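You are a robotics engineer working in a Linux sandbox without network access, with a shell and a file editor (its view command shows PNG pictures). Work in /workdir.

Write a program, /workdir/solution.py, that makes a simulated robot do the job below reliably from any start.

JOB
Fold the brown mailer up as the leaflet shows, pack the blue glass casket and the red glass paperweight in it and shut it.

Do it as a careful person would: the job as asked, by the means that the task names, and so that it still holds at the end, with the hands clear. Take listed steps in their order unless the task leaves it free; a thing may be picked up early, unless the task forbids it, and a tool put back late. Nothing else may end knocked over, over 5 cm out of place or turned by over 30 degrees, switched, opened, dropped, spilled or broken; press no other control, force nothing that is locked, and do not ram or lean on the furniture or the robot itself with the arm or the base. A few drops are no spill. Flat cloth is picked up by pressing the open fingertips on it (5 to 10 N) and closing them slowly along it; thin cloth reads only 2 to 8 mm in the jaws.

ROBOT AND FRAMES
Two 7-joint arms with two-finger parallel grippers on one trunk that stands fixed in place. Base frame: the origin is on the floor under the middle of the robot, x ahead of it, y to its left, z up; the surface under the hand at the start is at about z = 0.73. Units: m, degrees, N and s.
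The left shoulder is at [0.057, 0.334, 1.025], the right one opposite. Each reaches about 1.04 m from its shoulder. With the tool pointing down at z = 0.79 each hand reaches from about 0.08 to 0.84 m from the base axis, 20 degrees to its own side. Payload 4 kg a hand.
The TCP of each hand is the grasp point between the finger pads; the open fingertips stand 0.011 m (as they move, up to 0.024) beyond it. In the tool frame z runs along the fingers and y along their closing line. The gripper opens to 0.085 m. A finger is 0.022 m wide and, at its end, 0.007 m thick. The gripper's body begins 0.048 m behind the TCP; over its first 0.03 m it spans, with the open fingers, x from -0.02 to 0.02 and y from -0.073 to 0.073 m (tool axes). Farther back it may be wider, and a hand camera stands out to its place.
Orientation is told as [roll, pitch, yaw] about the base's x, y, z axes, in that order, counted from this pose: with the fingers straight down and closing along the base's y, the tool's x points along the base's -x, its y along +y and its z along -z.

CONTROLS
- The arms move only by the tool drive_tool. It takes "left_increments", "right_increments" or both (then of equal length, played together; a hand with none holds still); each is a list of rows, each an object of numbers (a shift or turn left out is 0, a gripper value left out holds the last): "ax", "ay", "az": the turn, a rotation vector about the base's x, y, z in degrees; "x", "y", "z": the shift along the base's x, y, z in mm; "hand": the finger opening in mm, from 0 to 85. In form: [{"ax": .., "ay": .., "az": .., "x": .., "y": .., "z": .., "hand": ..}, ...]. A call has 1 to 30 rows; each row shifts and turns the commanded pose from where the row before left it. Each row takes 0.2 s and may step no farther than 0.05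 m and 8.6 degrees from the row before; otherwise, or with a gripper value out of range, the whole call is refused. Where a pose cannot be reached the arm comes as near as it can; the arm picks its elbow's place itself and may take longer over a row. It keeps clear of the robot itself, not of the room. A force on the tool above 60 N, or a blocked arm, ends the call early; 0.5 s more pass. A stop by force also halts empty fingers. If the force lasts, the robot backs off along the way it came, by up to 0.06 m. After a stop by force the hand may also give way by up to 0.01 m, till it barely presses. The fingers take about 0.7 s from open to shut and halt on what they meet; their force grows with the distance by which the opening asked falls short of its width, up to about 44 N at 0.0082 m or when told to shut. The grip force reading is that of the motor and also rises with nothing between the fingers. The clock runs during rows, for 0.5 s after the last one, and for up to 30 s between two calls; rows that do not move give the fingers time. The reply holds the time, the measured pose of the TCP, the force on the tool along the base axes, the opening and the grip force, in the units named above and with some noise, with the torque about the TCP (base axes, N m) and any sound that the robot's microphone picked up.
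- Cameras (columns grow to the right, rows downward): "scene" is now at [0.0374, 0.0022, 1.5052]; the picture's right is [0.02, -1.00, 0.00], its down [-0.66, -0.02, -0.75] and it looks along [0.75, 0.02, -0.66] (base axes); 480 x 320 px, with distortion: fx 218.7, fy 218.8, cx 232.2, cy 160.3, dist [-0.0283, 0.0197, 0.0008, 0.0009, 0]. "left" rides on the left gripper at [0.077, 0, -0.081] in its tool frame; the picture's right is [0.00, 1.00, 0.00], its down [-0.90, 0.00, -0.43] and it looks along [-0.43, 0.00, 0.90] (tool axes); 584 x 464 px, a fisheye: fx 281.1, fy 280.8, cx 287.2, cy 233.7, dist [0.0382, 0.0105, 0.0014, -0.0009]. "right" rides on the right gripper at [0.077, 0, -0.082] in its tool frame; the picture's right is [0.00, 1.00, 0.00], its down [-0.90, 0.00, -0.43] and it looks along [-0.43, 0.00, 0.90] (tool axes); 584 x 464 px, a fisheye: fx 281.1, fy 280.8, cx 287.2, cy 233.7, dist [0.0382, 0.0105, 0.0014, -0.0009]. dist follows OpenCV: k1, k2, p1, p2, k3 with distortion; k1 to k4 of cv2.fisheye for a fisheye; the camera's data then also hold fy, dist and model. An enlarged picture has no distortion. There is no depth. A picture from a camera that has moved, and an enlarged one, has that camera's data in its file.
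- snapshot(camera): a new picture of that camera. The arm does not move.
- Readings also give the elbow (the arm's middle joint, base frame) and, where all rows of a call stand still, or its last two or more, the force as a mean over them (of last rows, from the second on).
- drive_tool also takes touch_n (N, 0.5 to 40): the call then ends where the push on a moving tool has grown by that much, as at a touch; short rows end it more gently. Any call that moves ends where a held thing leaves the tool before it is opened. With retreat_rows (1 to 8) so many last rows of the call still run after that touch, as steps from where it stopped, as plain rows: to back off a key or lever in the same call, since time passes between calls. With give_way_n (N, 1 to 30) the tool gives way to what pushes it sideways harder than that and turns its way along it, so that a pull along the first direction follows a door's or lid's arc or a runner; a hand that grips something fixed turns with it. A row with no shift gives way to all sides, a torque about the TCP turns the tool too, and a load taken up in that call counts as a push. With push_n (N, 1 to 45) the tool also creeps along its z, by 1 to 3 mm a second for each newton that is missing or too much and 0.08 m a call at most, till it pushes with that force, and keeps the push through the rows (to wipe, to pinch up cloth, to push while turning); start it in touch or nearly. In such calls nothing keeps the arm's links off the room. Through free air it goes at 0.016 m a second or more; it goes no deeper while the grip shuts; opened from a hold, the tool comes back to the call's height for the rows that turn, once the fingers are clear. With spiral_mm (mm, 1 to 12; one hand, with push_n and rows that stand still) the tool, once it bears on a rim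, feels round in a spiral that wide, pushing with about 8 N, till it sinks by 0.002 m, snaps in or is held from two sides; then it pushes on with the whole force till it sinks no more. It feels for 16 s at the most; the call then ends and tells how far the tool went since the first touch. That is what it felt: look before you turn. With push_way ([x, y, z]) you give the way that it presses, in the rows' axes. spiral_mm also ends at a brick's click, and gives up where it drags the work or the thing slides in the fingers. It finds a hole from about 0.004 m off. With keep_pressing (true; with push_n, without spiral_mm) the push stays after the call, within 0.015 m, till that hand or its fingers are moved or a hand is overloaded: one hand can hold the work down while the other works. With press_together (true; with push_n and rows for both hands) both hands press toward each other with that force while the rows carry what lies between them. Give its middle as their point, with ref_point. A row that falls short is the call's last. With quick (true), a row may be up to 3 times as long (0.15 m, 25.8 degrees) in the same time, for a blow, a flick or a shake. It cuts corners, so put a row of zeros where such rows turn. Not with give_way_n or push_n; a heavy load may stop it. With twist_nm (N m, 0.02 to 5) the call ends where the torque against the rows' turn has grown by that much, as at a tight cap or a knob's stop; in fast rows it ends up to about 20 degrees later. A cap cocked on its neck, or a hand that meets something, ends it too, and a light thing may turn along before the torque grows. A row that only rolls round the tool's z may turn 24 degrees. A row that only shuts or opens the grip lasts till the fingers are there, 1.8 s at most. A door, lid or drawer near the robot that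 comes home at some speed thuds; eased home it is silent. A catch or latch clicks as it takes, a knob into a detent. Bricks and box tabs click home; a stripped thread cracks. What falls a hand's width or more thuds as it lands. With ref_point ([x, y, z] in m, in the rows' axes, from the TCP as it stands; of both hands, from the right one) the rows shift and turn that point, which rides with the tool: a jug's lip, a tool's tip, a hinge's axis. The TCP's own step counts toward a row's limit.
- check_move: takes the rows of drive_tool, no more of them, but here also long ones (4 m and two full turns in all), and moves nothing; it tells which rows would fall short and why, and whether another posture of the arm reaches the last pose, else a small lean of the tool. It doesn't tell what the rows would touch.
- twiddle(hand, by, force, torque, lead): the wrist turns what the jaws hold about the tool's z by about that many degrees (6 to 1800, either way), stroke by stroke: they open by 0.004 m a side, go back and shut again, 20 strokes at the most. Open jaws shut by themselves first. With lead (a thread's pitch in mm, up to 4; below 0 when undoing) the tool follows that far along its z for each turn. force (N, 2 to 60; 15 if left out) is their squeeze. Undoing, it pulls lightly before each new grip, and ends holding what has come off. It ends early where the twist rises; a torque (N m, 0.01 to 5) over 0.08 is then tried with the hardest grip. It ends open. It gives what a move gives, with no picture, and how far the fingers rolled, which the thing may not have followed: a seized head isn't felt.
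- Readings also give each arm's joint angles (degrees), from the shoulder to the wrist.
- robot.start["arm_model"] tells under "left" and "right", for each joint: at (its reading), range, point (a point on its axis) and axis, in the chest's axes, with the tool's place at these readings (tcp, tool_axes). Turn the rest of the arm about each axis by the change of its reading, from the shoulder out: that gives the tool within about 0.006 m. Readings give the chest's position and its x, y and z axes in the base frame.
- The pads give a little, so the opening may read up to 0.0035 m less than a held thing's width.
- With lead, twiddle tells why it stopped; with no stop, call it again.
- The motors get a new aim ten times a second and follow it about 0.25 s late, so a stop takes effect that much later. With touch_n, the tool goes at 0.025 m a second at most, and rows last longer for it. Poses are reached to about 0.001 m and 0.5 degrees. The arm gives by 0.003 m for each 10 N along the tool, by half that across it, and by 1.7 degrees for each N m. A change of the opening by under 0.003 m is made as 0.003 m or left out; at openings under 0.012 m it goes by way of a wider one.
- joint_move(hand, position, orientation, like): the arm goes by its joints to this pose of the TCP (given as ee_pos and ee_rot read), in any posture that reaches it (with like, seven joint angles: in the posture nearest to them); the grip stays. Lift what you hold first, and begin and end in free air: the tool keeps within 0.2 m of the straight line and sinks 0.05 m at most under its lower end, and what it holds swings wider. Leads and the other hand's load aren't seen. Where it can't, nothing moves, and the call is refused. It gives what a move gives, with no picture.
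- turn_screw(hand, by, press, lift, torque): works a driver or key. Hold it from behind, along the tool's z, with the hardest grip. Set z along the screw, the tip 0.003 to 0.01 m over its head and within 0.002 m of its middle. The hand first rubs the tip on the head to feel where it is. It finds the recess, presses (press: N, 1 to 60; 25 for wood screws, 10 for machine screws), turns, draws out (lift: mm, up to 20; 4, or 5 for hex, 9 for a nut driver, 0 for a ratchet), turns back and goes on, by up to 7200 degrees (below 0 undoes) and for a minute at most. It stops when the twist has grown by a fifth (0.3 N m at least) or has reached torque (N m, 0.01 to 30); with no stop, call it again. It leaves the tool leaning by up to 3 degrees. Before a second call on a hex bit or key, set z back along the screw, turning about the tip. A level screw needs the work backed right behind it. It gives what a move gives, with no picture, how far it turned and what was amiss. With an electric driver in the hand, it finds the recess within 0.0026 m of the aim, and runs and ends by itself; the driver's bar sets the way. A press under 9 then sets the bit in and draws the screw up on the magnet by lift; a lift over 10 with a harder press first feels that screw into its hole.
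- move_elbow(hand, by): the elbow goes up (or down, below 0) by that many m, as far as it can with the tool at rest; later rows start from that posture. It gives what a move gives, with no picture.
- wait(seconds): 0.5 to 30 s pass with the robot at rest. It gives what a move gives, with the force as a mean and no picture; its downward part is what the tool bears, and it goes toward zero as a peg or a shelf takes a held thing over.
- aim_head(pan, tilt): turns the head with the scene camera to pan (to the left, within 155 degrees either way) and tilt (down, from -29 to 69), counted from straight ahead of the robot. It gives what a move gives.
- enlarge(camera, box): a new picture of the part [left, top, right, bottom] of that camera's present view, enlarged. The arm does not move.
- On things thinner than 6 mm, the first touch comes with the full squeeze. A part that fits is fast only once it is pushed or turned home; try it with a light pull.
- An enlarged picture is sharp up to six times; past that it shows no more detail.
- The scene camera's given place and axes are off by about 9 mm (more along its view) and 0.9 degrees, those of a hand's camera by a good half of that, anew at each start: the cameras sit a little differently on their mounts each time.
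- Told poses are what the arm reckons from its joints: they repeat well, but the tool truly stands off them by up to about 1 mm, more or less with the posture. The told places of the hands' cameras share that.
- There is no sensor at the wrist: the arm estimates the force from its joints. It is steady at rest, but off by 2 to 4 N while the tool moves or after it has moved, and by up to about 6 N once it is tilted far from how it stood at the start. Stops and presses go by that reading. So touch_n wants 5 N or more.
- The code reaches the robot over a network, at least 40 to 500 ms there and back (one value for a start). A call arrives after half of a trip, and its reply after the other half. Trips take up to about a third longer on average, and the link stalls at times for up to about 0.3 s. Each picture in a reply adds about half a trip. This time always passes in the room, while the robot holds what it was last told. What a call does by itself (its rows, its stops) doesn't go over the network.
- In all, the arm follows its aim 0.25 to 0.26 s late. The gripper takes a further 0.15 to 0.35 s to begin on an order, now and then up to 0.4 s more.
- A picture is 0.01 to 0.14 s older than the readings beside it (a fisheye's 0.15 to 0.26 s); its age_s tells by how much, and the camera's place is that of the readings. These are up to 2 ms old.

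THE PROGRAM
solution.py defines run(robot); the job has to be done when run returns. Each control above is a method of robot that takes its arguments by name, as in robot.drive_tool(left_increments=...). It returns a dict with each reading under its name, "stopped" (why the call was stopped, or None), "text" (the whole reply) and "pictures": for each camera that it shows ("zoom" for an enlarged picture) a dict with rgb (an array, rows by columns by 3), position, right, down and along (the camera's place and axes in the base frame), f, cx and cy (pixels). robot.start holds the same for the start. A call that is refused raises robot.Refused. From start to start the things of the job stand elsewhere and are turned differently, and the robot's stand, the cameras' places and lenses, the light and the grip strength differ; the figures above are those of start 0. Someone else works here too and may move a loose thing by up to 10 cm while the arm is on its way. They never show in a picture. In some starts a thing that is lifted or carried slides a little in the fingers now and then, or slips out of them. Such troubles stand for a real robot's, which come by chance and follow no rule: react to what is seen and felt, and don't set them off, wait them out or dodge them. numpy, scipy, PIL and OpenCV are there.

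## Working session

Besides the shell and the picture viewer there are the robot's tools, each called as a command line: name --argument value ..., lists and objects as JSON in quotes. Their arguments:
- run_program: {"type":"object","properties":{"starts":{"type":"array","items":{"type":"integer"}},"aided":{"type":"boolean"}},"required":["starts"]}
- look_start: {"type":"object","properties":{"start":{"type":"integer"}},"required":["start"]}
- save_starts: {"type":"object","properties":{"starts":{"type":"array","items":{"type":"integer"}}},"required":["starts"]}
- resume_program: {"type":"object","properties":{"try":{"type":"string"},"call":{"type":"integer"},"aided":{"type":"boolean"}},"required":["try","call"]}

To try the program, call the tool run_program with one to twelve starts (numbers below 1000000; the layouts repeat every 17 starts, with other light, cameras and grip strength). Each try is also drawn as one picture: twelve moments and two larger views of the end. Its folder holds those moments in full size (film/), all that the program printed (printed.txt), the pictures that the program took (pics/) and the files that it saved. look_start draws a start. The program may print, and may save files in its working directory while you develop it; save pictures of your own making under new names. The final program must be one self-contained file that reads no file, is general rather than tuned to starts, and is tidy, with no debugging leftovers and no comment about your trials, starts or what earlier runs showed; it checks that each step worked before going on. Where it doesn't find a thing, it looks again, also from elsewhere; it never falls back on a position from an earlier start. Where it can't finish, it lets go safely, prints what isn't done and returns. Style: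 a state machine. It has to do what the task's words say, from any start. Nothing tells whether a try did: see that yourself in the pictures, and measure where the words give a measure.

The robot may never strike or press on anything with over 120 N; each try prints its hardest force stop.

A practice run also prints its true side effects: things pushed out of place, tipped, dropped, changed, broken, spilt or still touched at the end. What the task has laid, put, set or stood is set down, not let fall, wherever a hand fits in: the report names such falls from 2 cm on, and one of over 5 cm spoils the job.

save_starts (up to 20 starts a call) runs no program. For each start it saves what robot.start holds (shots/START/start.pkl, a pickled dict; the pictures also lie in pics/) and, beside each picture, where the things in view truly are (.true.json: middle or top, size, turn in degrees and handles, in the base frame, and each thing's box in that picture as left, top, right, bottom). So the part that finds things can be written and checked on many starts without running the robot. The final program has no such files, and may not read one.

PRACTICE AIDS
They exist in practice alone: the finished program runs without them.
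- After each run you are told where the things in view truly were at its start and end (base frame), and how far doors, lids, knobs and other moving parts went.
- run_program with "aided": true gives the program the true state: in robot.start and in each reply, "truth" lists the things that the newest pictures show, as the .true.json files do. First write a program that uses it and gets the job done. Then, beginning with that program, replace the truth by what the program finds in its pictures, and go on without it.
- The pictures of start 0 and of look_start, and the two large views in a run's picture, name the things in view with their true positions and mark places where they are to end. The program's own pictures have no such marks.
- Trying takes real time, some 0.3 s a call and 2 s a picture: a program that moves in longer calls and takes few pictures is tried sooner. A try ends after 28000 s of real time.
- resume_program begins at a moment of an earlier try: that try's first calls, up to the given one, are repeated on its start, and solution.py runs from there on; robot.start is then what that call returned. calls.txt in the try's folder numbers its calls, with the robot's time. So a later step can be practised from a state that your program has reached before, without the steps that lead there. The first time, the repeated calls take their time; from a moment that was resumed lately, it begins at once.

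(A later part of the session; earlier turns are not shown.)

run_program --starts '[124,125,126,127,128,129,130,131,132,133,134,135]' --aided false

```text
start 124: the program ran to its end; ended at 1359 s after 629 calls; force stops 0; side effects: none; picture: runs/074_start124/film.png
truly, at the start (base frame, m): brown mailer middle [0.465, 0.213, 0.731], turned -93.0 degrees; blue glass casket middle [0.581, -0.246, 0.752], turned -134.0 degrees; brown mailer inside top [0.469, 0.213, 0.733], turned -93.0 degrees; red glass paperweight middle [0.513, -0.166, 0.75], turned 124.0 degrees; order board middle [0.552, -0.212, 0.735], turned -140.0 degrees; brown mailer back wall middle [0.556, 0.208, 0.731], turned to -0.0 degrees (shut 90.0, open 0.0); brown mailer left outer wall middle [0.472, 0.336, 0.731], turned to -0.0 degrees (shut 90.0, open 0.0); brown mailer left back ear middle [0.561, 0.318, 0.731], turned to 0.0 degrees (shut 90.0, open 0.0); brown mailer front wall middle [0.375, 0.219, 0.731], turned to 0.0 degrees (shut 90.0, open 0.0); brown mailer left wall top middle [0.475, 0.373, 0.731], turned to 0.0 degrees (shut 90.0, open 0.0); brown mailer left front ear middle [0.383, 0.328, 0.731], turned to -0.0 degrees (shut 90.0, open 0.0); brown mailer right outer wall middle [0.458, 0.091, 0.731], turned to -0.0 degrees (shut 90.0, open 0.0); brown mailer left inner wall middle [0.477, 0.41, 0.731], turned to 0.0 degrees (shut 90.0, open 0.0); brown mailer right back ear middle [0.548, 0.098, 0.731], turned to 0.0 degrees (shut 90.0, open 0.0); brown mailer lid middle [0.644, 0.203, 0.731], turned to -0.0 degrees (shut 90.0, open 0.0); brown mailer left lid wing middle [0.65, 0.305, 0.731], turned to 0.0 degrees (shut 90.0, open 0.0)
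truly, at the end (base frame, m): brown mailer middle [0.475, 0.134, 0.731], turned -85.0 degrees; blue glass wheel middle [0.501, -0.616, 0.748], turned 90.0 degrees; order board middle [0.552, -0.212, 0.735], turned -140.0 degrees; brown mailer left wall top middle [0.467, 0.219, 0.799], turned to 91.2 degrees (shut 90.0, open 0.0); brown mailer left outer wall middle [0.466, 0.222, 0.766], turned to 89.6 degrees (shut 90.0, open 0.0); brown mailer left front ear middle [0.435, 0.216, 0.764], turned to 89.5 degrees (shut 90.0, open 0.0); brown mailer left lid wing middle [0.469, 0.211, 0.772], turned to 89.1 degrees (shut 90.0, open 0.0); brown mailer left inner wall middle [0.467, 0.215, 0.766], turned to 88.2 degrees (shut 90.0, open 0.0); kaleidoscope barrel middle [0.499, -0.751, 0.795], turned -82.0 degrees; red glass wheel middle [0.645, -0.616, 0.748], turned 170.0 degrees; wheel board middle [0.573, -0.68, 0.741], turned -90.0 degrees
truly, parts that move: brown mailer back wall turns from 90 (shut) to 0 (open) degrees: -0 at the start, -0 to 152.5 on the way, 91.1 at the end; brown mailer left outer wall turns from 90 (shut) to 0 (open) degrees: -0 at the start, -0 to 90.4 on the way, 89.6 at the end; brown mailer left back ear turns from 90 (shut) to 0 (open) degrees: 0 at the start, -43.3 to 148.8 on the way, 89.5 at the end; brown mailer front wall turns from 90 (shut) to 0 (open) degrees: 0 at the start, 0 to 149.5 on the way, 89.3 at the end; brown mailer left wall top turns from 90 (shut) to 0 (open) degrees: 0 at the start, -0.2 to 98.7 on the way, 91.2 at the end; brown mailer left front ear turns from 90 (shut) to 0 (open) degrees: -0 at the start, -31.4 to 146.9 on the way, 89.5 at the end; brown mailer right outer wall turns from 90 (shut) to 0 (open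) degrees: -0 at the start, -0.8 to 92.4 on the way, 89.6 at the end; brown mailer left inner wall turns from 90 (shut) to 0 (open) degrees: 0 at the start, -0.1 to 110.1 on the way, 88.2 at the end
The mailer is folded, packed and shut.

start 125: the program ran to its end; ended at 1372 s after 662 calls; force stops 0; side effects: none; picture: runs/074_start125/film.png
truly, at the start (base frame, m): brown mailer middle [0.606, 0.174, 0.731], turned -123.0 degrees; blue glass casket middle [0.627, -0.112, 0.752], turned 64.0 degrees; brown mailer inside top [0.61, 0.172, 0.733], turned -123.0 degrees; red glass paperweight middle [0.716, -0.167, 0.75], turned -38.0 degrees; brown mailer front wall middle [0.531, 0.223, 0.731], turned to 0.0 degrees (shut 90.0, open 0.0); order board middle [0.665, -0.136, 0.735], turned 58.0 degrees; brown mailer left front ear middle [0.591, 0.315, 0.731], turned to -0.0 degrees (shut 90.0, open 0.0); brown mailer right front ear middle [0.472, 0.129, 0.731], turned to -0.0 degrees (shut 90.0, open 0.0); brown mailer right inner wall middle [0.501, 0.008, 0.731], turned to 0.0 degrees (shut 90.0, open 0.0); brown mailer left outer wall middle [0.673, 0.277, 0.731], turned to -0.0 degrees (shut 90.0, open 0.0); brown mailer right wall top middle [0.52, 0.039, 0.731], turned to 0.0 degrees (shut 90.0, open 0.0); brown mailer right outer wall middle [0.54, 0.071, 0.731], turned to -0.0 degrees (shut 90.0, open 0.0); brown mailer left wall top middle [0.693, 0.309, 0.731], turned to 0.0 degrees (shut 90.0, open 0.0); brown mailer right back ear middle [0.622, 0.033, 0.731], turned to 0.0 degrees (shut 90.0, open 0.0); brown mailer right lid wing middle [0.702, -0.009, 0.731], turned to 0.0 degrees (shut 90.0, open 0.0); brown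 mailer back wall middle [0.683, 0.125, 0.731], turned to -0.0 degrees (shut 90.0, open 0.0)
truly, at the end (base frame, m): brown mailer middle [0.496, 0.162, 0.731], turned -85.0 degrees; brown mailer inside top [0.5, 0.163, 0.733], turned -85.0 degrees; brown mailer left wall top middle [0.489, 0.247, 0.799], turned to 91.1 degrees (shut 90.0, open 0.0); brown mailer left front ear middle [0.458, 0.244, 0.764], turned to 89.5 degrees (shut 90.0, open 0.0); brown mailer left outer wall middle [0.489, 0.25, 0.766], turned to 89.6 degrees (shut 90.0, open 0.0); brown mailer left lid wing middle [0.491, 0.239, 0.772], turned to 89.1 degrees (shut 90.0, open 0.0); brown mailer left inner wall middle [0.489, 0.243, 0.766], turned to 88.3 degrees (shut 90.0, open 0.0); blue glass wheel middle [0.651, -0.566, 0.748], turned 90.0 degrees; brown mailer lid middle [0.497, 0.162, 0.797], turned to 91.3 degrees (shut 90.0, open 0.0); kaleidoscope barrel middle [0.649, -0.701, 0.795], turned -82.0 degrees
truly, parts that move: brown mailer front wall turns from 90 (shut) to 0 (open) degrees: 0 at the start, -0.3 to 149.5 on the way, 89.3 at the end; brown mailer left front ear turns from 90 (shut) to 0 (open) degrees: -0 at the start, -31.1 to 147.9 on the way, 89.5 at the end; brown mailer right front ear turns from 90 (shut) to 0 (open) degrees: -0 at the start, -31.1 to 146.2 on the way, 89.5 at the end; brown mailer right inner wall turns from 90 (shut) to 0 (open) degrees: 0 at the start, 0 to 110.8 on the way, 86.1 at the end; brown mailer left outer wall turns from 90 (shut) to 0 (open) degrees: -0 at the start, -0 to 90.4 on the way, 89.6 at the end; brown mailer right wall top turns from 90 (shut) to 0 (open) degrees: 0 at the start, -1 to 96.4 on the way, 94.1 at the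 end; brown mailer right outer wall turns from 90 (shut) to 0 (open) degrees: -0 at the start, -1.5 to 91.4 on the way, 89.6 at the end; brown mailer left wall top turns from 90 (shut) to 0 (open) degrees: 0 at the start, -0.1 to 98.1 on the way, 91.1 at the end
The mailer is folded, packed and shut.

start 126: the program ran to its end; ended at 1361 s after 657 calls; force stops 0; side effects: none; picture: runs/074_start126/film.png
truly, at the start (base frame, m): brown mailer middle [0.461, 0.137, 0.731], turned -113.0 degrees; blue glass casket middle [0.501, -0.147, 0.752], turned -4.0 degrees; brown mailer inside top [0.465, 0.135, 0.733], turned -113.0 degrees; red glass paperweight middle [0.484, -0.251, 0.75], turned -106.0 degrees; order board middle [0.494, -0.192, 0.735], turned -10.0 degrees; brown mailer right lid wing middle [0.586, -0.028, 0.731], turned to 0.0 degrees (shut 90.0, open 0.0); brown mailer right inner wall middle [0.384, -0.044, 0.731], turned to 0.0 degrees (shut 90.0, open 0.0); brown mailer right back ear middle [0.5, 0.001, 0.731], turned to 0.0 degrees (shut 90.0, open 0.0); brown mailer right wall top middle [0.398, -0.01, 0.731], turned to 0.0 degrees (shut 90.0, open 0.0); brown mailer front wall middle [0.379, 0.173, 0.731], turned to 0.0 degrees (shut 90.0, open 0.0); brown mailer left front ear middle [0.423, 0.273, 0.731], turned to -0.0 degrees (shut 90.0, open 0.0); brown mailer right outer wall middle [0.413, 0.024, 0.731], turned to -0.0 degrees (shut 90.0, open 0.0); brown mailer left outer wall middle [0.51, 0.249, 0.731], turned to -0.0 degrees (shut 90.0, open 0.0); brown mailer right front ear middle [0.336, 0.071, 0.731], turned to -0.0 degrees (shut 90.0, open 0.0); brown mailer back wall middle [0.545, 0.101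, 0.731], turned to -0.0 degrees (shut 90.0, open 0.0); brown mailer left wall top middle [0.525, 0.284, 0.731], turned to 0.0 degrees (shut 90.0, open 0.0)
truly, at the end (base frame, m): brown mailer middle [0.471, 0.136, 0.731], turned -86.0 degrees; order board middle [0.494, -0.192, 0.735], turned -10.0 degrees; blue glass wheel middle [0.551, -0.616, 0.748], turned 90.0 degrees; brown mailer left wall top middle [0.465, 0.221, 0.799], turned to 91.6 degrees (shut 90.0, open 0.0); brown mailer left outer wall middle [0.465, 0.224, 0.766], turned to 89.6 degrees (shut 90.0, open 0.0); brown mailer left front ear middle [0.433, 0.218, 0.764], turned to 89.5 degrees (shut 90.0, open 0.0); brown mailer left lid wing middle [0.467, 0.213, 0.772], turned to 89.1 degrees (shut 90.0, open 0.0); brown mailer left inner wall middle [0.465, 0.217, 0.766], turned to 87.8 degrees (shut 90.0, open 0.0); kaleidoscope barrel middle [0.549, -0.752, 0.795], turned -82.0 degrees
truly, parts that move: brown mailer right lid wing turns from 90 (shut) to 0 (open) degrees: 0 at the start, 0 to 150.8 on the way, 88.3 at the end; brown mailer right inner wall turns from 90 (shut) to 0 (open) degrees: 0 at the start, 0 to 110.8 on the way, 88.7 at the end; brown mailer right back ear turns from 90 (shut) to 0 (open) degrees: 0 at the start, -33.7 to 146 on the way, 89.5 at the end; brown mailer right wall top turns from 90 (shut) to 0 (open) degrees: 0 at the start, -1 to 94 on the way, 91.5 at the end; brown mailer front wall turns from 90 (shut) to 0 (open) degrees: 0 at the start, 0 to 148.5 on the way, 89.3 at the end; brown mailer left front ear turns from 90 (shut) to 0 (open) degrees: -0 at the start, -27.8 to 146.4 on the way, 89.5 at the end; brown mailer right outer wall turns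 from 90 (shut) to 0 (open) degrees: -0 at the start, -1.3 to 91.5 on the way, 89.6 at the end; brown mailer left outer wall turns from 90 (shut) to 0 (open) degrees: -0 at the start, -0 to 90.3 on the way, 89.6 at the end
The mailer is folded, packed and shut.

start 127: the program ran to its end; ended at 1372 s after 661 calls; force stops 0; side effects: none; picture: runs/074_start127/film.png
truly, at the start (base frame, m): brown mailer middle [0.593, 0.281, 0.731], turned -57.0 degrees; blue glass casket middle [0.686, -0.049, 0.752], turned 11.0 degrees; brown mailer inside top [0.597, 0.283, 0.733], turned -57.0 degrees; red glass paperweight middle [0.695, -0.154, 0.75], turned -91.0 degrees; brown mailer left outer wall middle [0.526, 0.383, 0.731], turned to -0.0 degrees (shut 90.0, open 0.0); brown mailer left wall top middle [0.506, 0.414, 0.731], turned to 0.0 degrees (shut 90.0, open 0.0); brown mailer left front ear middle [0.459, 0.324, 0.731], turned to -0.0 degrees (shut 90.0, open 0.0); brown mailer left inner wall middle [0.486, 0.445, 0.731], turned to 0.0 degrees (shut 90.0, open 0.0); brown mailer left back ear middle [0.608, 0.422, 0.731], turned to 0.0 degrees (shut 90.0, open 0.0); brown mailer front wall middle [0.518, 0.231, 0.731], turned to 0.0 degrees (shut 90.0, open 0.0); order board middle [0.69, -0.094, 0.735], turned 5.0 degrees; brown mailer back wall middle [0.669, 0.33, 0.731], turned to -0.0 degrees (shut 90.0, open 0.0); brown mailer left lid wing middle [0.687, 0.464, 0.731], turned to 0.0 degrees (shut 90.0, open 0.0); brown mailer right front ear middle [0.579, 0.14, 0.731], turned to -0.0 degrees (shut 90.0, open 0.0); brown mailer lid middle [0.744, 0.379, 0.731], turned to -0.0 degrees (shut 90.0, open 0.0); brown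 mailer right outer wall middle [0.661, 0.178, 0.731], turned to -0.0 degrees (shut 90.0, open 0.0)
truly, at the end (base frame, m): brown mailer middle [0.486, 0.176, 0.731], turned -82.0 degrees; brown mailer inside top [0.49, 0.176, 0.733], turned -82.0 degrees; brown mailer left wall top middle [0.474, 0.26, 0.799], turned to 91.1 degrees (shut 90.0, open 0.0); brown mailer left outer wall middle [0.474, 0.264, 0.766], turned to 89.6 degrees (shut 90.0, open 0.0); brown mailer left front ear middle [0.443, 0.256, 0.764], turned to 89.5 degrees (shut 90.0, open 0.0); brown mailer left lid wing middle [0.477, 0.253, 0.772], turned to 89.1 degrees (shut 90.0, open 0.0); brown mailer left inner wall middle [0.475, 0.257, 0.766], turned to 88.3 degrees (shut 90.0, open 0.0); blue glass wheel middle [0.651, -0.516, 0.748], turned 90.0 degrees; kaleidoscope barrel middle [0.649, -0.652, 0.795], turned -82.0 degrees; brown mailer lid middle [0.486, 0.176, 0.797], turned to 91.4 degrees (shut 90.0, open 0.0); brown mailer front wall middle [0.429, 0.168, 0.765], turned to 89.3 degrees (shut 90.0, open 0.0); brown mailer tuck flap middle [0.432, 0.169, 0.764], turned to 88.3 degrees (shut 90.0, open 0.0); brown mailer back wall middle [0.541, 0.183, 0.766], turned to 91.0 degrees (shut 90.0, open 0.0)
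truly, parts that move: brown mailer left outer wall turns from 90 (shut) to 0 (open) degrees: -0 at the start, -0 to 90.4 on the way, 89.6 at the end; brown mailer left wall top turns from 90 (shut) to 0 (open) degrees: 0 at the start, -0.3 to 98.2 on the way, 91.1 at the end; brown mailer left front ear turns from 90 (shut) to 0 (open) degrees: -0 at the start, -27.8 to 146 on the way, 89.5 at the end; brown mailer left inner wall turns from 90 (shut) to 0 (open) degrees: 0 at the start, -0.1 to 109.7 on the way, 88.3 at the end; brown mailer left back ear turns from 90 (shut) to 0 (open) degrees: 0 at the start, -36.9 to 144.8 on the way, 89.5 at the end; brown mailer front wall turns from 90 (shut) to 0 (open) degrees: 0 at the start, -0.1 to 148.5 on the way, 89.3 at the end; brown mailer back wall turns from 90 (shut) to 0 (open) degrees: -0 at the start, -0 to 150.8 on the way, 91 at the end; brown mailer left lid wing turns from 90 (shut) to 0 (open) degrees: 0 at the start, -9.8 to 150.6 on the way, 89.1 at the end
The mailer is folded, packed and shut.

start 128: the program ran to its end; ended at 1348 s after 660 calls; force stops 0; side effects: none; picture: runs/074_start128/film.png
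truly, at the start (base frame, m): brown mailer middle [0.509, 0.243, 0.731], turned -107.0 degrees; blue glass casket middle [0.517, -0.1, 0.752], turned 105.0 degrees; brown mailer inside top [0.512, 0.242, 0.733], turned -107.0 degrees; red glass paperweight middle [0.621, -0.083, 0.75], turned 3.0 degrees; brown mailer front wall middle [0.422, 0.269, 0.731], turned to 0.0 degrees (shut 90.0, open 0.0); brown mailer left front ear middle [0.455, 0.374, 0.731], turned to -0.0 degrees (shut 90.0, open 0.0); brown mailer left outer wall middle [0.544, 0.36, 0.731], turned to -0.0 degrees (shut 90.0, open 0.0); brown mailer right front ear middle [0.392, 0.163, 0.731], turned to -0.0 degrees (shut 90.0, open 0.0); brown mailer left wall top middle [0.554, 0.396, 0.731], turned to 0.0 degrees (shut 90.0, open 0.0); order board middle [0.561, -0.092, 0.735], turned 99.0 degrees; brown mailer back wall middle [0.596, 0.217, 0.731], turned to -0.0 degrees (shut 90.0, open 0.0); brown mailer right outer wall middle [0.474, 0.125, 0.731], turned to -0.0 degrees (shut 90.0, open 0.0); brown mailer left back ear middle [0.625, 0.323, 0.731], turned to 0.0 degrees (shut 90.0, open 0.0); brown mailer right inner wall middle [0.453, 0.054, 0.731], turned to 0.0 degrees (shut 90.0, open 0.0); brown mailer left inner wall middle [0.565, 0.431, 0.731], turned to 0.0 degrees (shut 90.0, open 0.0); brown mailer right wall top middle [0.463, 0.09, 0.731], turned to 0.0 degrees (shut 90.0, open 0.0)
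truly, at the end (base frame, m): brown mailer middle [0.481, 0.165, 0.731], turned -81.0 degrees; brown mailer inside top [0.485, 0.166, 0.733], turned -81.0 degrees; brown mailer left wall top middle [0.467, 0.25, 0.799], turned to 91.7 degrees (shut 90.0, open 0.0); brown mailer left outer wall middle [0.466, 0.253, 0.766], turned to 89.6 degrees (shut 90.0, open 0.0); blue glass wheel middle [0.601, -0.566, 0.748], turned 90.0 degrees; brown mailer left front ear middle [0.436, 0.244, 0.764], turned to 89.5 degrees (shut 90.0, open 0.0); brown mailer left lid wing middle [0.47, 0.242, 0.772], turned to 89.1 degrees (shut 90.0, open 0.0); brown mailer left inner wall middle [0.468, 0.246, 0.766], turned to 87.7 degrees (shut 90.0, open 0.0); kaleidoscope barrel middle [0.599, -0.701, 0.795], turned -82.0 degrees; brown mailer lid middle [0.481, 0.166, 0.797], turned to 91.3 degrees (shut 90.0, open 0.0); order board middle [0.561, -0.092, 0.735], turned 99.0 degrees; brown mailer front wall middle [0.425, 0.156, 0.765], turned to 89.2 degrees (shut 90.0, open 0.0)
truly, parts that move: brown mailer front wall turns from 90 (shut) to 0 (open) degrees: 0 at the start, 0 to 148.7 on the way, 89.2 at the end; brown mailer left front ear turns from 90 (shut) to 0 (open) degrees: -0 at the start, -28 to 146.7 on the way, 89.5 at the end; brown mailer left outer wall turns from 90 (shut) to 0 (open) degrees: -0 at the start, -0 to 90.4 on the way, 89.6 at the end; brown mailer right front ear turns from 90 (shut) to 0 (open) degrees: -0 at the start, -28 to 148.1 on the way, 89.5 at the end; brown mailer left wall top turns from 90 (shut) to 0 (open) degrees: 0 at the start, -0.2 to 98.2 on the way, 91.7 at the end; brown mailer back wall turns from 90 (shut) to 0 (open)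 degrees: -0 at the start, -0 to 152.2 on the way, 91.1 at the end; brown mailer right outer wall turns from 90 (shut) to 0 (open) degrees: -0 at the start, -2.2 to 91.8 on the way, 89.6 at the end; brown mailer left back ear turns from 90 (shut) to 0 (open) degrees: 0 at the start, -42 to 145.5 on the way, 89.5 at the end
The mailer is folded, packed and shut.

start 129: the program ran to its end; ended at 1435 s after 633 calls; force stops 0; side effects: none; picture: runs/074_start129/film.png
truly, at the start (base frame, m): brown mailer middle [0.472, 0.171, 0.731], turned -88.0 degrees; blue glass casket middle [0.527, -0.222, 0.752], turned 30.0 degrees; brown mailer inside top [0.476, 0.171, 0.733], turned -88.0 degrees; red glass paperweight middle [0.569, -0.319, 0.75], turned -72.0 degrees; brown mailer left outer wall middle [0.467, 0.293, 0.731], turned to -0.0 degrees (shut 90.0, open 0.0); brown mailer left back ear middle [0.557, 0.284, 0.731], turned to 0.0 degrees (shut 90.0, open 0.0); brown mailer left wall top middle [0.465, 0.331, 0.731], turned to 0.0 degrees (shut 90.0, open 0.0); brown mailer back wall middle [0.563, 0.175, 0.731], turned to -0.0 degrees (shut 90.0, open 0.0); brown mailer left front ear middle [0.378, 0.277, 0.731], turned to -0.0 degrees (shut 90.0, open 0.0); brown mailer left inner wall middle [0.464, 0.367, 0.731], turned to 0.0 degrees (shut 90.0, open 0.0); brown mailer front wall middle [0.382, 0.167, 0.731], turned to 0.0 degrees (shut 90.0, open 0.0); brown mailer left lid wing middle [0.647, 0.28, 0.731], turned to 0.0 degrees (shut 90.0, open 0.0); brown mailer lid middle [0.651, 0.178, 0.731], turned to -0.0 degrees (shut 90.0, open 0.0); brown mailer right outer wall middle [0.477, 0.048, 0.731], turned to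 -0.0 degrees (shut 90.0, open 0.0); brown mailer right back ear middle [0.566, 0.065, 0.731], turned to 0.0 degrees (shut 90.0, open 0.0); brown mailer right front ear middle [0.387, 0.057, 0.731], turned to -0.0 degrees (shut 90.0, open 0.0)
truly, at the end (base frame, m): brown mailer middle [0.477, 0.131, 0.731], turned -82.0 degrees; order board middle [0.545, -0.264, 0.735], turned 24.0 degrees; brown mailer left wall top middle [0.466, 0.215, 0.799], turned to 91.0 degrees (shut 90.0, open 0.0); brown mailer left outer wall middle [0.466, 0.218, 0.766], turned to 89.6 degrees (shut 90.0, open 0.0); brown mailer left front ear middle [0.435, 0.211, 0.764], turned to 89.5 degrees (shut 90.0, open 0.0); brown mailer left lid wing middle [0.469, 0.208, 0.772], turned to 89.1 degrees (shut 90.0, open 0.0); brown mailer left inner wall middle [0.467, 0.211, 0.766], turned to 88.4 degrees (shut 90.0, open 0.0); blue glass wheel middle [0.551, -0.716, 0.748], turned 90.0 degrees
truly, parts that move: brown mailer left outer wall turns from 90 (shut) to 0 (open) degrees: -0 at the start, -0 to 90.4 on the way, 89.6 at the end; brown mailer left back ear turns from 90 (shut) to 0 (open) degrees: 0 at the start, -40.8 to 146.2 on the way, 89.5 at the end; brown mailer left wall top turns from 90 (shut) to 0 (open) degrees: 0 at the start, -0.3 to 98.7 on the way, 91 at the end; brown mailer back wall turns from 90 (shut) to 0 (open) degrees: -0 at the start, -0 to 151.9 on the way, 91.1 at the end; brown mailer left front ear turns from 90 (shut) to 0 (open) degrees: -0 at the start, -36.7 to 149.4 on the way, 89.5 at the end; brown mailer left inner wall turns from 90 (shut) to 0 (open) degrees: 0 at the start, -0.1 to 109.9 on the way, 88.4 at the end; brown mailer front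 wall turns from 90 (shut) to 0 (open) degrees: 0 at the start, 0 to 150.9 on the way, 89.3 at the end; brown mailer left lid wing turns from 90 (shut) to 0 (open) degrees: 0 at the start, -9.4 to 151.2 on the way, 89.1 at the end
The mailer is folded, packed and shut.

start 130: the program ran to its end; ended at 1364 s after 648 calls; force stops 0; side effects: none; picture: runs/074_start130/film.png
truly, at the start (base frame, m): brown mailer middle [0.403, 0.205, 0.731], turned -86.0 degrees; blue glass casket middle [0.549, -0.255, 0.752], turned -157.0 degrees; brown mailer inside top [0.407, 0.205, 0.733], turned -86.0 degrees; red glass paperweight middle [0.518, -0.155, 0.75], turned 101.0 degrees; brown mailer lid middle [0.582, 0.219, 0.731], turned to -0.0 degrees (shut 90.0, open 0.0); brown mailer left lid wing middle [0.574, 0.32, 0.731], turned to 0.0 degrees (shut 90.0, open 0.0); brown mailer back wall middle [0.493, 0.212, 0.731], turned to -0.0 degrees (shut 90.0, open 0.0); brown mailer tuck flap middle [0.667, 0.225, 0.731], turned to -0.0 degrees (shut 90.0, open 0.0); brown mailer left back ear middle [0.484, 0.321, 0.731], turned to 0.0 degrees (shut 90.0, open 0.0); brown mailer right lid wing middle [0.59, 0.117, 0.731], turned to 0.0 degrees (shut 90.0, open 0.0); brown mailer right back ear middle [0.5, 0.102, 0.731], turned to 0.0 degrees (shut 90.0, open 0.0); brown mailer left outer wall middle [0.394, 0.327, 0.731], turned to -0.0 degrees (shut 90.0, open 0.0); order board middle [0.536, -0.212, 0.735], turned -163.0 degrees; brown mailer left wall top middle [0.391, 0.364, 0.731], turned to 0.0 degrees (shut 90.0, open 0.0); mailer leaflet middle [0.865, 0.25, 0.863], turned -89.0 degrees; brown mailer right outer wall middle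 [0.412, 0.083, 0.731], turned to -0.0 degrees (shut 90.0, open 0.0)
truly, at the end (base frame, m): brown mailer middle [0.475, 0.131, 0.731], turned -84.0 degrees; blue glass wheel middle [0.501, -0.616, 0.748], turned 90.0 degrees; order board middle [0.536, -0.212, 0.735], turned -163.0 degrees; brown mailer left wall top middle [0.466, 0.216, 0.799], turned to 90.9 degrees (shut 90.0, open 0.0); brown mailer left outer wall middle [0.466, 0.219, 0.766], turned to 89.6 degrees (shut 90.0, open 0.0); brown mailer left front ear middle [0.434, 0.212, 0.764], turned to 89.5 degrees (shut 90.0, open 0.0); brown mailer left lid wing middle [0.468, 0.208, 0.772], turned to 89.1 degrees (shut 90.0, open 0.0); brown mailer left inner wall middle [0.466, 0.212, 0.766], turned to 88.5 degrees (shut 90.0, open 0.0); kaleidoscope barrel middle [0.499, -0.751, 0.795], turned -82.0 degrees; red glass wheel middle [0.645, -0.616, 0.748], turned 170.0 degrees; wheel board middle [0.573, -0.68, 0.741], turned -90.0 degrees
truly, parts that move: brown mailer lid turns from 90 (shut) to 0 (open) degrees: -0 at the start, -3 to 91.5 on the way, 91.5 at the end; brown mailer left lid wing turns from 90 (shut) to 0 (open) degrees: 0 at the start, -10.3 to 149.2 on the way, 89.1 at the end; brown mailer back wall turns from 90 (shut) to 0 (open) degrees: -0 at the start, -0 to 151.7 on the way, 90.9 at the end; brown mailer tuck flap turns from 90 (shut) to 0 (open) degrees: -0 at the start, -1.4 to 119.4 on the way, 88.1 at the end; brown mailer left back ear turns from 90 (shut) to 0 (open) degrees: 0 at the start, -40.3 to 145.8 on the way, 89.5 at the end; brown mailer right lid wing turns from 90 (shut) to 0 (open) degrees: 0 at the start, 0 to 147.9 on the way, 88.3 at the end;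 brown mailer right back ear turns from 90 (shut) to 0 (open) degrees: 0 at the start, -40.3 to 144.4 on the way, 89.5 at the end; brown mailer left outer wall turns from 90 (shut) to 0 (open) degrees: -0 at the start, -0 to 90.4 on the way, 89.6 at the end
lay the blank square: the blank does not yet lie square
The mailer is folded, packed and shut.

start 131: the program ran to its end; ended at 1485 s after 674 calls; force stops 0; side effects: none; picture: runs/074_start131/film.png
truly, at the start (base frame, m): brown mailer middle [0.455, 0.185, 0.731], turned -91.0 degrees; blue glass casket middle [0.563, -0.206, 0.752], turned -166.0 degrees; brown mailer inside top [0.459, 0.185, 0.733], turned -91.0 degrees; red glass paperweight middle [0.549, -0.102, 0.75], turned 92.0 degrees; order board middle [0.557, -0.162, 0.735], turned -172.0 degrees; brown mailer right inner wall middle [0.452, -0.012, 0.731], turned to 0.0 degrees (shut 90.0, open 0.0); brown mailer back wall middle [0.545, 0.183, 0.731], turned to -0.0 degrees (shut 90.0, open 0.0); brown mailer right wall top middle [0.452, 0.025, 0.731], turned to 0.0 degrees (shut 90.0, open 0.0); brown mailer left back ear middle [0.545, 0.293, 0.731], turned to 0.0 degrees (shut 90.0, open 0.0); brown mailer left outer wall middle [0.456, 0.307, 0.731], turned to -0.0 degrees (shut 90.0, open 0.0); brown mailer left wall top middle [0.457, 0.344, 0.731], turned to 0.0 degrees (shut 90.0, open 0.0); brown mailer right back ear middle [0.542, 0.073, 0.731], turned to 0.0 degrees (shut 90.0, open 0.0); brown mailer right outer wall middle [0.453, 0.062, 0.731], turned to -0.0 degrees (shut 90.0, open 0.0); brown mailer front wall middle [0.364, 0.186, 0.731], turned to 0.0 degrees (shut 90.0, open 0.0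); brown mailer left front ear middle [0.367, 0.296, 0.731], turned to -0.0 degrees (shut 90.0, open 0.0); brown mailer lid middle [0.634, 0.182, 0.731], turned to -0.0 degrees (shut 90.0, open 0.0)
truly, at the end (base frame, m): brown mailer middle [0.477, 0.144, 0.731], turned -82.0 degrees; blue glass wheel middle [0.501, -0.566, 0.748], turned 90.0 degrees; brown mailer left wall top middle [0.465, 0.228, 0.799], turned to 90.7 degrees (shut 90.0, open 0.0); kaleidoscope barrel middle [0.499, -0.701, 0.795], turned -82.0 degrees; brown mailer left outer wall middle [0.464, 0.232, 0.766], turned to 89.6 degrees (shut 90.0, open 0.0); brown mailer left front ear middle [0.433, 0.224, 0.764], turned to 89.5 degrees (shut 90.0, open 0.0); order board middle [0.557, -0.162, 0.735], turned -172.0 degrees; brown mailer left lid wing middle [0.467, 0.221, 0.772], turned to 89.1 degrees (shut 90.0, open 0.0); brown mailer left inner wall middle [0.465, 0.225, 0.766], turned to 88.7 degrees (shut 90.0, open 0.0); wheel board middle [0.573, -0.63, 0.741], turned -90.0 degrees; red glass wheel middle [0.645, -0.566, 0.748], turned 170.0 degrees
truly, parts that move: brown mailer right inner wall turns from 90 (shut) to 0 (open) degrees: 0 at the start, 0 to 110.2 on the way, 88.4 at the end; brown mailer back wall turns from 90 (shut) to 0 (open) degrees: -0 at the start, -0 to 151.4 on the way, 91 at the end; brown mailer right wall top turns from 90 (shut) to 0 (open) degrees: 0 at the start, -1 to 94 on the way, 91 at the end; brown mailer left back ear turns from 90 (shut) to 0 (open) degrees: 0 at the start, -39.4 to 147.9 on the way, 89.5 at the end; brown mailer left outer wall turns from 90 (shut) to 0 (open) degrees: -0 at the start, -0 to 90.4 on the way, 89.6 at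 the end; brown mailer left wall top turns from 90 (shut) to 0 (open) degrees: 0 at the start, -0.5 to 99.3 on the way, 90.7 at the end; brown mailer right back ear turns from 90 (shut) to 0 (open) degrees: 0 at the start, -39.4 to 147.1 on the way, 89.5 at the end; brown mailer right outer wall turns from 90 (shut) to 0 (open) degrees: -0 at the start, -0.3 to 91.1 on the way, 89.6 at the end
lay the blank square: the blank does not yet lie square
pack the paperweight: the red glass paperweight is not between the fingers
pack the paperweight: the red glass paperweight is not in its place
The mailer is folded, packed and shut.

start 132: the program ran to its end; ended at 1564 s after 700 calls; force stops 0; side effects: none; picture: runs/074_start132/film.png
truly, at the start (base frame, m): brown mailer middle [0.621, 0.246, 0.731], turned -56.0 degrees; blue glass casket middle [0.663, -0.1, 0.752], turned 22.0 degrees; brown mailer inside top [0.625, 0.248, 0.733], turned -56.0 degrees; red glass paperweight middle [0.692, -0.201, 0.75], turned -80.0 degrees; brown mailer left front ear middle [0.486, 0.288, 0.731], turned to -0.0 degrees (shut 90.0, open 0.0); brown mailer front wall middle [0.547, 0.196, 0.731], turned to 0.0 degrees (shut 90.0, open 0.0); brown mailer left outer wall middle [0.553, 0.348, 0.731], turned to -0.0 degrees (shut 90.0, open 0.0); brown mailer left wall top middle [0.532, 0.379, 0.731], turned to 0.0 degrees (shut 90.0, open 0.0); brown mailer left inner wall middle [0.512, 0.409, 0.731], turned to 0.0 degrees (shut 90.0, open 0.0); brown mailer left back ear middle [0.634, 0.387, 0.731], turned to 0.0 degrees (shut 90.0, open 0.0); brown mailer right front ear middle [0.609, 0.105, 0.731], turned to -0.0 degrees (shut 90.0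, open 0.0); order board middle [0.675, -0.143, 0.735], turned 16.0 degrees; brown mailer back wall middle [0.697, 0.297, 0.731], turned to -0.0 degrees (shut 90.0, open 0.0); brown mailer right outer wall middle [0.69, 0.145, 0.731], turned to -0.0 degrees (shut 90.0, open 0.0); brown mailer right wall top middle [0.711, 0.114, 0.731], turned to 0.0 degrees (shut 90.0, open 0.0); brown mailer right back ear middle [0.757, 0.205, 0.731], turned to 0.0 degrees (shut 90.0, open 0.0)
truly, at the end (base frame, m): brown mailer middle [0.549, 0.162, 0.731], turned -86.0 degrees; brown mailer inside top [0.553, 0.162, 0.733], turned -86.0 degrees; brown mailer left wall top middle [0.542, 0.247, 0.799], turned to 90.9 degrees (shut 90.0, open 0.0); brown mailer left front ear middle [0.511, 0.244, 0.764], turned to 89.5 degrees (shut 90.0, open 0.0); brown mailer left outer wall middle [0.542, 0.25, 0.766], turned to 89.6 degrees (shut 90.0, open 0.0); brown mailer left inner wall middle [0.543, 0.243, 0.766], turned to 88.5 degrees (shut 90.0, open 0.0); brown mailer left lid wing middle [0.544, 0.239, 0.772], turned to 89.1 degrees (shut 90.0, open 0.0); blue glass wheel middle [0.701, -0.566, 0.748], turned 90.0 degrees
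truly, parts that move: brown mailer left front ear turns from 90 (shut) to 0 (open) degrees: -0 at the start, -31.7 to 149.7 on the way, 89.5 at the end; brown mailer front wall turns from 90 (shut) to 0 (open) degrees: 0 at the start, -1.3 to 149.6 on the way, 89.3 at the end; brown mailer left outer wall turns from 90 (shut) to 0 (open) degrees: -0 at the start, -0 to 90.4 on the way, 89.6 at the end; brown mailer left wall top turns from 90 (shut) to 0 (open) degrees: 0 at the start, -0.4 to 99.4 on the way, 90.9 at the end; brown mailer left inner wall turns from 90 (shut) to 0 (open) degrees: 0 at the start, 0 to 110.5 on the way, 88.5 at the end; brown mailer left back ear turns from 90 (shut) to 0 (open) degrees: 0 at the start, -37.7 to 144.8 on the way, 89.5 at the end; brown mailer right front ear turns from 90 (shut) to 0 (open) degrees: -0 at the start, -31.7 to 148.4 on the way, 89.5 at the end; brown mailer back wall turns from 90 (shut) to 0 (open) degrees: -0 at the start, -0.1 to 151 on the way, 91.1 at the end
lay the blank square: the blank does not yet lie square
pack the paperweight: the red glass paperweight has moved
pack the paperweight: the red glass paperweight is not in its place
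The mailer is folded, packed and shut.

start 133: the program ran to its end; ended at 1312 s after 655 calls; force stops 0; side effects: none; picture: runs/074_start133/film.png
truly, at the start (base frame, m): brown mailer middle [0.399, 0.079, 0.731], turned -58.0 degrees; blue glass casket middle [0.539, -0.22, 0.752], turned -71.0 degrees; brown mailer inside top [0.403, 0.081, 0.733], turned -58.0 degrees; red glass paperweight middle [0.437, -0.245, 0.75], turned -173.0 degrees; order board middle [0.495, -0.231, 0.735], turned -77.0 degrees; brown mailer back wall middle [0.476, 0.127, 0.731], turned to -0.0 degrees (shut 90.0, open 0.0); brown mailer left back ear middle [0.415, 0.219, 0.731], turned to 0.0 degrees (shut 90.0, open 0.0); brown mailer right inner wall middle [0.505, -0.087, 0.731], turned to 0.0 degrees (shut 90.0, open 0.0); brown mailer left outer wall middle [0.333, 0.182, 0.731], turned to -0.0 degrees (shut 90.0, open 0.0); brown mailer lid middle [0.551, 0.175, 0.731], turned to -0.0 degrees (shut 90.0, open 0.0); brown mailer left lid wing middle [0.496, 0.261, 0.731], turned to 0.0 degrees (shut 90.0, open 0.0); brown mailer left wall top middle [0.313, 0.213, 0.731], turned to -0.0 degrees (shut 90.0, open 0.0); brown mailer right back ear middle [0.533, 0.033, 0.731], turned to 0.0 degrees (shut 90.0, open 0.0); brown mailer front wall middle [0.323, 0.03, 0.731], turned to 0.0 degrees (shut 90.0, open 0.0); brown mailer right outer wall middle [0.465, -0.025, 0.731], turned to -0.0 degrees (shut 90.0, open 0.0); brown mailer right wall top middle [0.485, -0.056, 0.731], turned to 0.0 degrees (shut 90.0, open 0.0)
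truly, at the end (base frame, m): brown mailer middle [0.473, 0.13, 0.731], turned -85.0 degrees; order board middle [0.495, -0.231, 0.735], turned -77.0 degrees; brown mailer left wall top middle [0.465, 0.215, 0.799], turned to 90.7 degrees (shut 90.0, open 0.0); brown mailer left outer wall middle [0.465, 0.218, 0.766], turned to 89.6 degrees (shut 90.0, open 0.0); brown mailer left front ear middle [0.434, 0.212, 0.764], turned to 89.5 degrees (shut 90.0, open 0.0); brown mailer left lid wing middle [0.468, 0.207, 0.772], turned to 89.1 degrees (shut 90.0, open 0.0); brown mailer left inner wall middle [0.466, 0.211, 0.766], turned to 88.7 degrees (shut 90.0, open 0.0); blue glass wheel middle [0.501, -0.716, 0.748], turned 90.0 degrees
truly, parts that move: brown mailer back wall turns from 90 (shut) to 0 (open) degrees: -0 at the start, -0 to 151.1 on the way, 91 at the end; brown mailer left back ear turns from 90 (shut) to 0 (open) degrees: 0 at the start, -38 to 149.1 on the way, 89.5 at the end; brown mailer right inner wall turns from 90 (shut) to 0 (open) degrees: 0 at the start, 0 to 110.1 on the way, 88.8 at the end; brown mailer left outer wall turns from 90 (shut) to 0 (open) degrees: -0 at the start, -0 to 90.4 on the way, 89.6 at the end; brown mailer lid turns from 90 (shut) to 0 (open) degrees: -0 at the start, -2.4 to 91.4 on the way, 91.4 at the end; brown mailer left lid wing turns from 90 (shut) to 0 (open) degrees: 0 at the start, -9.9 to 151.6 on the way, 89.1 at the end; brown mailer left wall top turns from 90 (shut) to 0 (open) degrees: -0 at the start, -0.2 to 98.7 on the way, 90.7 at the end; brown mailer right back ear turns from 90 (shut) to 0 (open) degrees: 0 at the start, -38 to 146.8 on the way, 89.5 at the end
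The mailer is folded, packed and shut.

start 134: the program ran to its end; ended at 818 s after 386 calls; force stops 0; side effects: none; picture: runs/074_start134/film.png
truly, at the start (base frame, m): brown mailer middle [0.583, 0.133, 0.732], turned -115.0 degrees; blue glass casket middle [0.677, -0.206, 0.752], turned -84.0 degrees; brown mailer inside top [0.587, 0.132, 0.733], turned -115.0 degrees; red glass paperweight middle [0.572, -0.206, 0.75], turned 174.0 degrees; brown mailer front wall middle [0.501, 0.171, 0.732], turned to -0.0 degrees (shut 90.0, open 0.0); brown mailer left front ear middle [0.548, 0.27, 0.732], turned to -0.0 degrees (shut 90.0, open 0.0); brown mailer left outer wall middle [0.634, 0.245, 0.732], turned to -0.0 degrees (shut 90.0, open 0.0); brown mailer left wall top middle [0.65, 0.278, 0.732], turned to -0.0 degrees (shut 90.0, open 0.0); brown mailer right front ear middle [0.456, 0.07, 0.732], turned to -0.0 degrees (shut 90.0, open 0.0); order board middle [0.632, -0.206, 0.735], turned -90.0 degrees; brown mailer left inner wall middle [0.665, 0.312, 0.732], turned to -0.0 degrees (shut 90.0, open 0.0); brown mailer right inner wall middle [0.501, -0.045, 0.732], turned to 0.0 degrees (shut 90.0, open 0.0); brown mailer right outer wall middle [0.532, 0.022, 0.732], turned to -0.0 degrees (shut 90.0, open 0.0); brown mailer back wall middle [0.666, 0.095, 0.732], turned to -0.0 degrees (shut 90.0, open 0.0); brown mailer left back ear middle [0.71, 0.196, 0.732], turned to -0.0 degrees (shut 90.0, open 0.0); brown mailer right wall top middle [0.517, -0.012, 0.732], turned to 0.0 degrees (shut 90.0, open 0.0)
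truly, at the end (base frame, m): brown mailer middle [0.49, 0.215, 0.731], turned -90.0 degrees; blue glass casket middle [0.677, -0.206, 0.752], turned -84.0 degrees; brown mailer inside top [0.494, 0.215, 0.733], turned -90.0 degrees; red glass paperweight middle [0.572, -0.206, 0.75], turned 174.0 degrees; brown mailer left inner wall middle [0.49, 0.412, 0.732], turned to 0.1 degrees (shut 90.0, open 0.0); brown mailer left lid wing middle [0.579, 0.317, 0.85], turned to 0.8 degrees (shut 90.0, open 0.0); brown mailer left wall top middle [0.49, 0.375, 0.732], turned to 0.1 degrees (shut 90.0, open 0.0); brown mailer left front ear middle [0.447, 0.302, 0.77], turned to 86.3 degrees (shut 90.0, open 0.0); brown mailer left outer wall middle [0.49, 0.337, 0.732], turned to 0.0 degrees (shut 90.0, open 0.0); brown mailer left back ear middle [0.532, 0.302, 0.77], turned to 84.4 degrees (shut 90.0, open 0.0); brown mailer tuck flap middle [0.602, 0.215, 0.932], turned to 0.1 degrees (shut 90.0, open 0.0); blue glass wheel middle [0.601, -0.616, 0.748], turned 90.0 degrees; brown mailer lid middle [0.58, 0.215, 0.85], turned to 0.6 degrees (shut 90.0, open 0.0); brown mailer front wall middle [0.423, 0.215, 0.763], turned to 71.6 degrees (shut 90.0, open 0.0); order board middle [0.632, -0.206, 0.735], turned -90.0 degrees; brown mailer back wall middle [0.556, 0.215, 0.764], turned to 74.1 degrees (shut 90.0, open 0.0)
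truly, parts that move: brown mailer front wall turns from 90 (shut) to 0 (open) degrees: -0 at the start, -0 to 147.9 on the way, 71.6 at the end; brown mailer left front ear turns from 90 (shut) to 0 (open) degrees: -0 at the start, -27 to 147.2 on the way, 86.3 at the end; brown mailer left outer wall turns from 90 (shut) to 0 (open) degrees: -0 at the start, -0 to 0.1 on the way, 0 at the end; brown mailer left wall top turns from 90 (shut) to 0 (open) degrees: -0 at the start, -0 to 0.2 on the way, 0.1 at the end; brown mailer right front ear turns from 90 (shut) to 0 (open) degrees: -0 at the start, -27 to -0 on the way, -10.6 at the end; brown mailer left inner wall turns from 90 (shut) to 0 (open) degrees: -0 at the start, -0 to 0.1 on the way, 0.1 at the end; brown mailer right inner wall turns from 90 (shut) to 0 (open) degrees: 0 at the start, 0 to 1.2 on the way, 0.4 at the end; brown mailer right outer wall turns from 90 (shut) to 0 (open) degrees: -0 at the start, -0.9 to 0.6 on the way, 0.1 at the end
fold the left ears: an ear still stands out
fold the left ears: an ear still stands out
fold the left ears: an ear still stands out
fold the left ears: an ear still stands out
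Not done: fold the left ears, fold the right ears, lift the right side, square the walls, crease the right side, roll the right side in, lift the left side, crease the left side, roll the left side in, draw the box near, pack the casket, pack the paperweight, fold the tuck, fold the right wing, fold the left wing, stand the lid up, shut the lid

start 135: the program ran to its end; ended at 1583 s after 680 calls; force stops 0; side effects: none; picture: runs/074_start135/film.png
truly, at the start (base frame, m): brown mailer middle [0.631, 0.063, 0.731], turned 38.0 degrees; blue glass casket middle [0.618, -0.272, 0.752], turned -128.0 degrees; brown mailer inside top [0.628, 0.066, 0.733], turned 38.0 degrees; red glass paperweight middle [0.543, -0.198, 0.75], turned 130.0 degrees; brown mailer back wall middle [0.576, 0.135, 0.731], turned to -0.0 degrees (shut 90.0, open 0.0); brown mailer left back ear middle [0.489, 0.067, 0.731], turned to 0.0 degrees (shut 90.0, open 0.0); brown mailer lid middle [0.522, 0.206, 0.731], turned to -0.0 degrees (shut 90.0, open 0.0); brown mailer left lid wing middle [0.441, 0.143, 0.731], turned to 0.0 degrees (shut 90.0, open 0.0); brown mailer left outer wall middle [0.534, -0.011, 0.731], turned to -0.0 degrees (shut 90.0, open 0.0); brown mailer right back ear middle [0.664, 0.201, 0.731], turned to 0.0 degrees (shut 90.0, open 0.0); brown mailer left wall top middle [0.504, -0.034, 0.731], turned to 0.0 degrees (shut 90.0, open 0.0); brown mailer tuck flap middle [0.47, 0.273, 0.731], turned to -0.0 degrees (shut 90.0, open 0.0); brown mailer right lid wing middle [0.603, 0.268, 0.731], turned to 0.0 degrees (shut 90.0, open 0.0); order board middle [0.586, -0.24, 0.735], turned -134.0 degrees; brown mailer left inner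 wall middle [0.475, -0.056, 0.731], turned to 0.0 degrees (shut 90.0, open 0.0); brown mailer right outer wall middle [0.728, 0.138, 0.731], turned to -0.0 degrees (shut 90.0, open 0.0)
truly, at the end (base frame, m): brown mailer middle [0.49, 0.131, 0.731], turned -85.0 degrees; order board middle [0.586, -0.24, 0.735], turned -134.0 degrees; brown mailer left wall top middle [0.483, 0.216, 0.799], turned to 91.4 degrees (shut 90.0, open 0.0); brown mailer left outer wall middle [0.482, 0.22, 0.766], turned to 89.6 degrees (shut 90.0, open 0.0); brown mailer left front ear middle [0.451, 0.214, 0.764], turned to 89.5 degrees (shut 90.0, open 0.0); brown mailer left inner wall middle [0.483, 0.213, 0.766], turned to 88.0 degrees (shut 90.0, open 0.0); brown mailer left lid wing middle [0.485, 0.209, 0.772], turned to 89.1 degrees (shut 90.0, open 0.0)
truly, parts that move: brown mailer back wall turns from 90 (shut) to 0 (open) degrees: -0 at the start, -0 to 151.8 on the way, 90.9 at the end; brown mailer left back ear turns from 90 (shut) to 0 (open) degrees: 0 at the start, -40.6 to 147.8 on the way, 89.5 at the end; brown mailer lid turns from 90 (shut) to 0 (open) degrees: -0 at the start, -3.5 to 91.5 on the way, 91.5 at the end; brown mailer left lid wing turns from 90 (shut) to 0 (open) degrees: 0 at the start, -10.2 to 151.3 on the way, 89.1 at the end; brown mailer left outer wall turns from 90 (shut) to 0 (open) degrees: -0 at the start, -0 to 90.4 on the way, 89.6 at the end; brown mailer right back ear turns from 90 (shut) to 0 (open) degrees: 0 at the start, -40.6 to 145.8 on the way, 89.5 at the end; brown mailer left wall top turns from 90 (shut) to 0 (open) degrees: 0 at the start, 0 to 98.9 on the way, 91.4 at the end; brown mailer tuck flap turns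 from 90 (shut) to 0 (open) degrees: -0 at the start, -0.3 to 118.9 on the way, 88.1 at the end
lay the blank square: the blank does not yet lie square
lay the blank square: the blank does not yet lie square
The mailer is folded, packed and shut.
```

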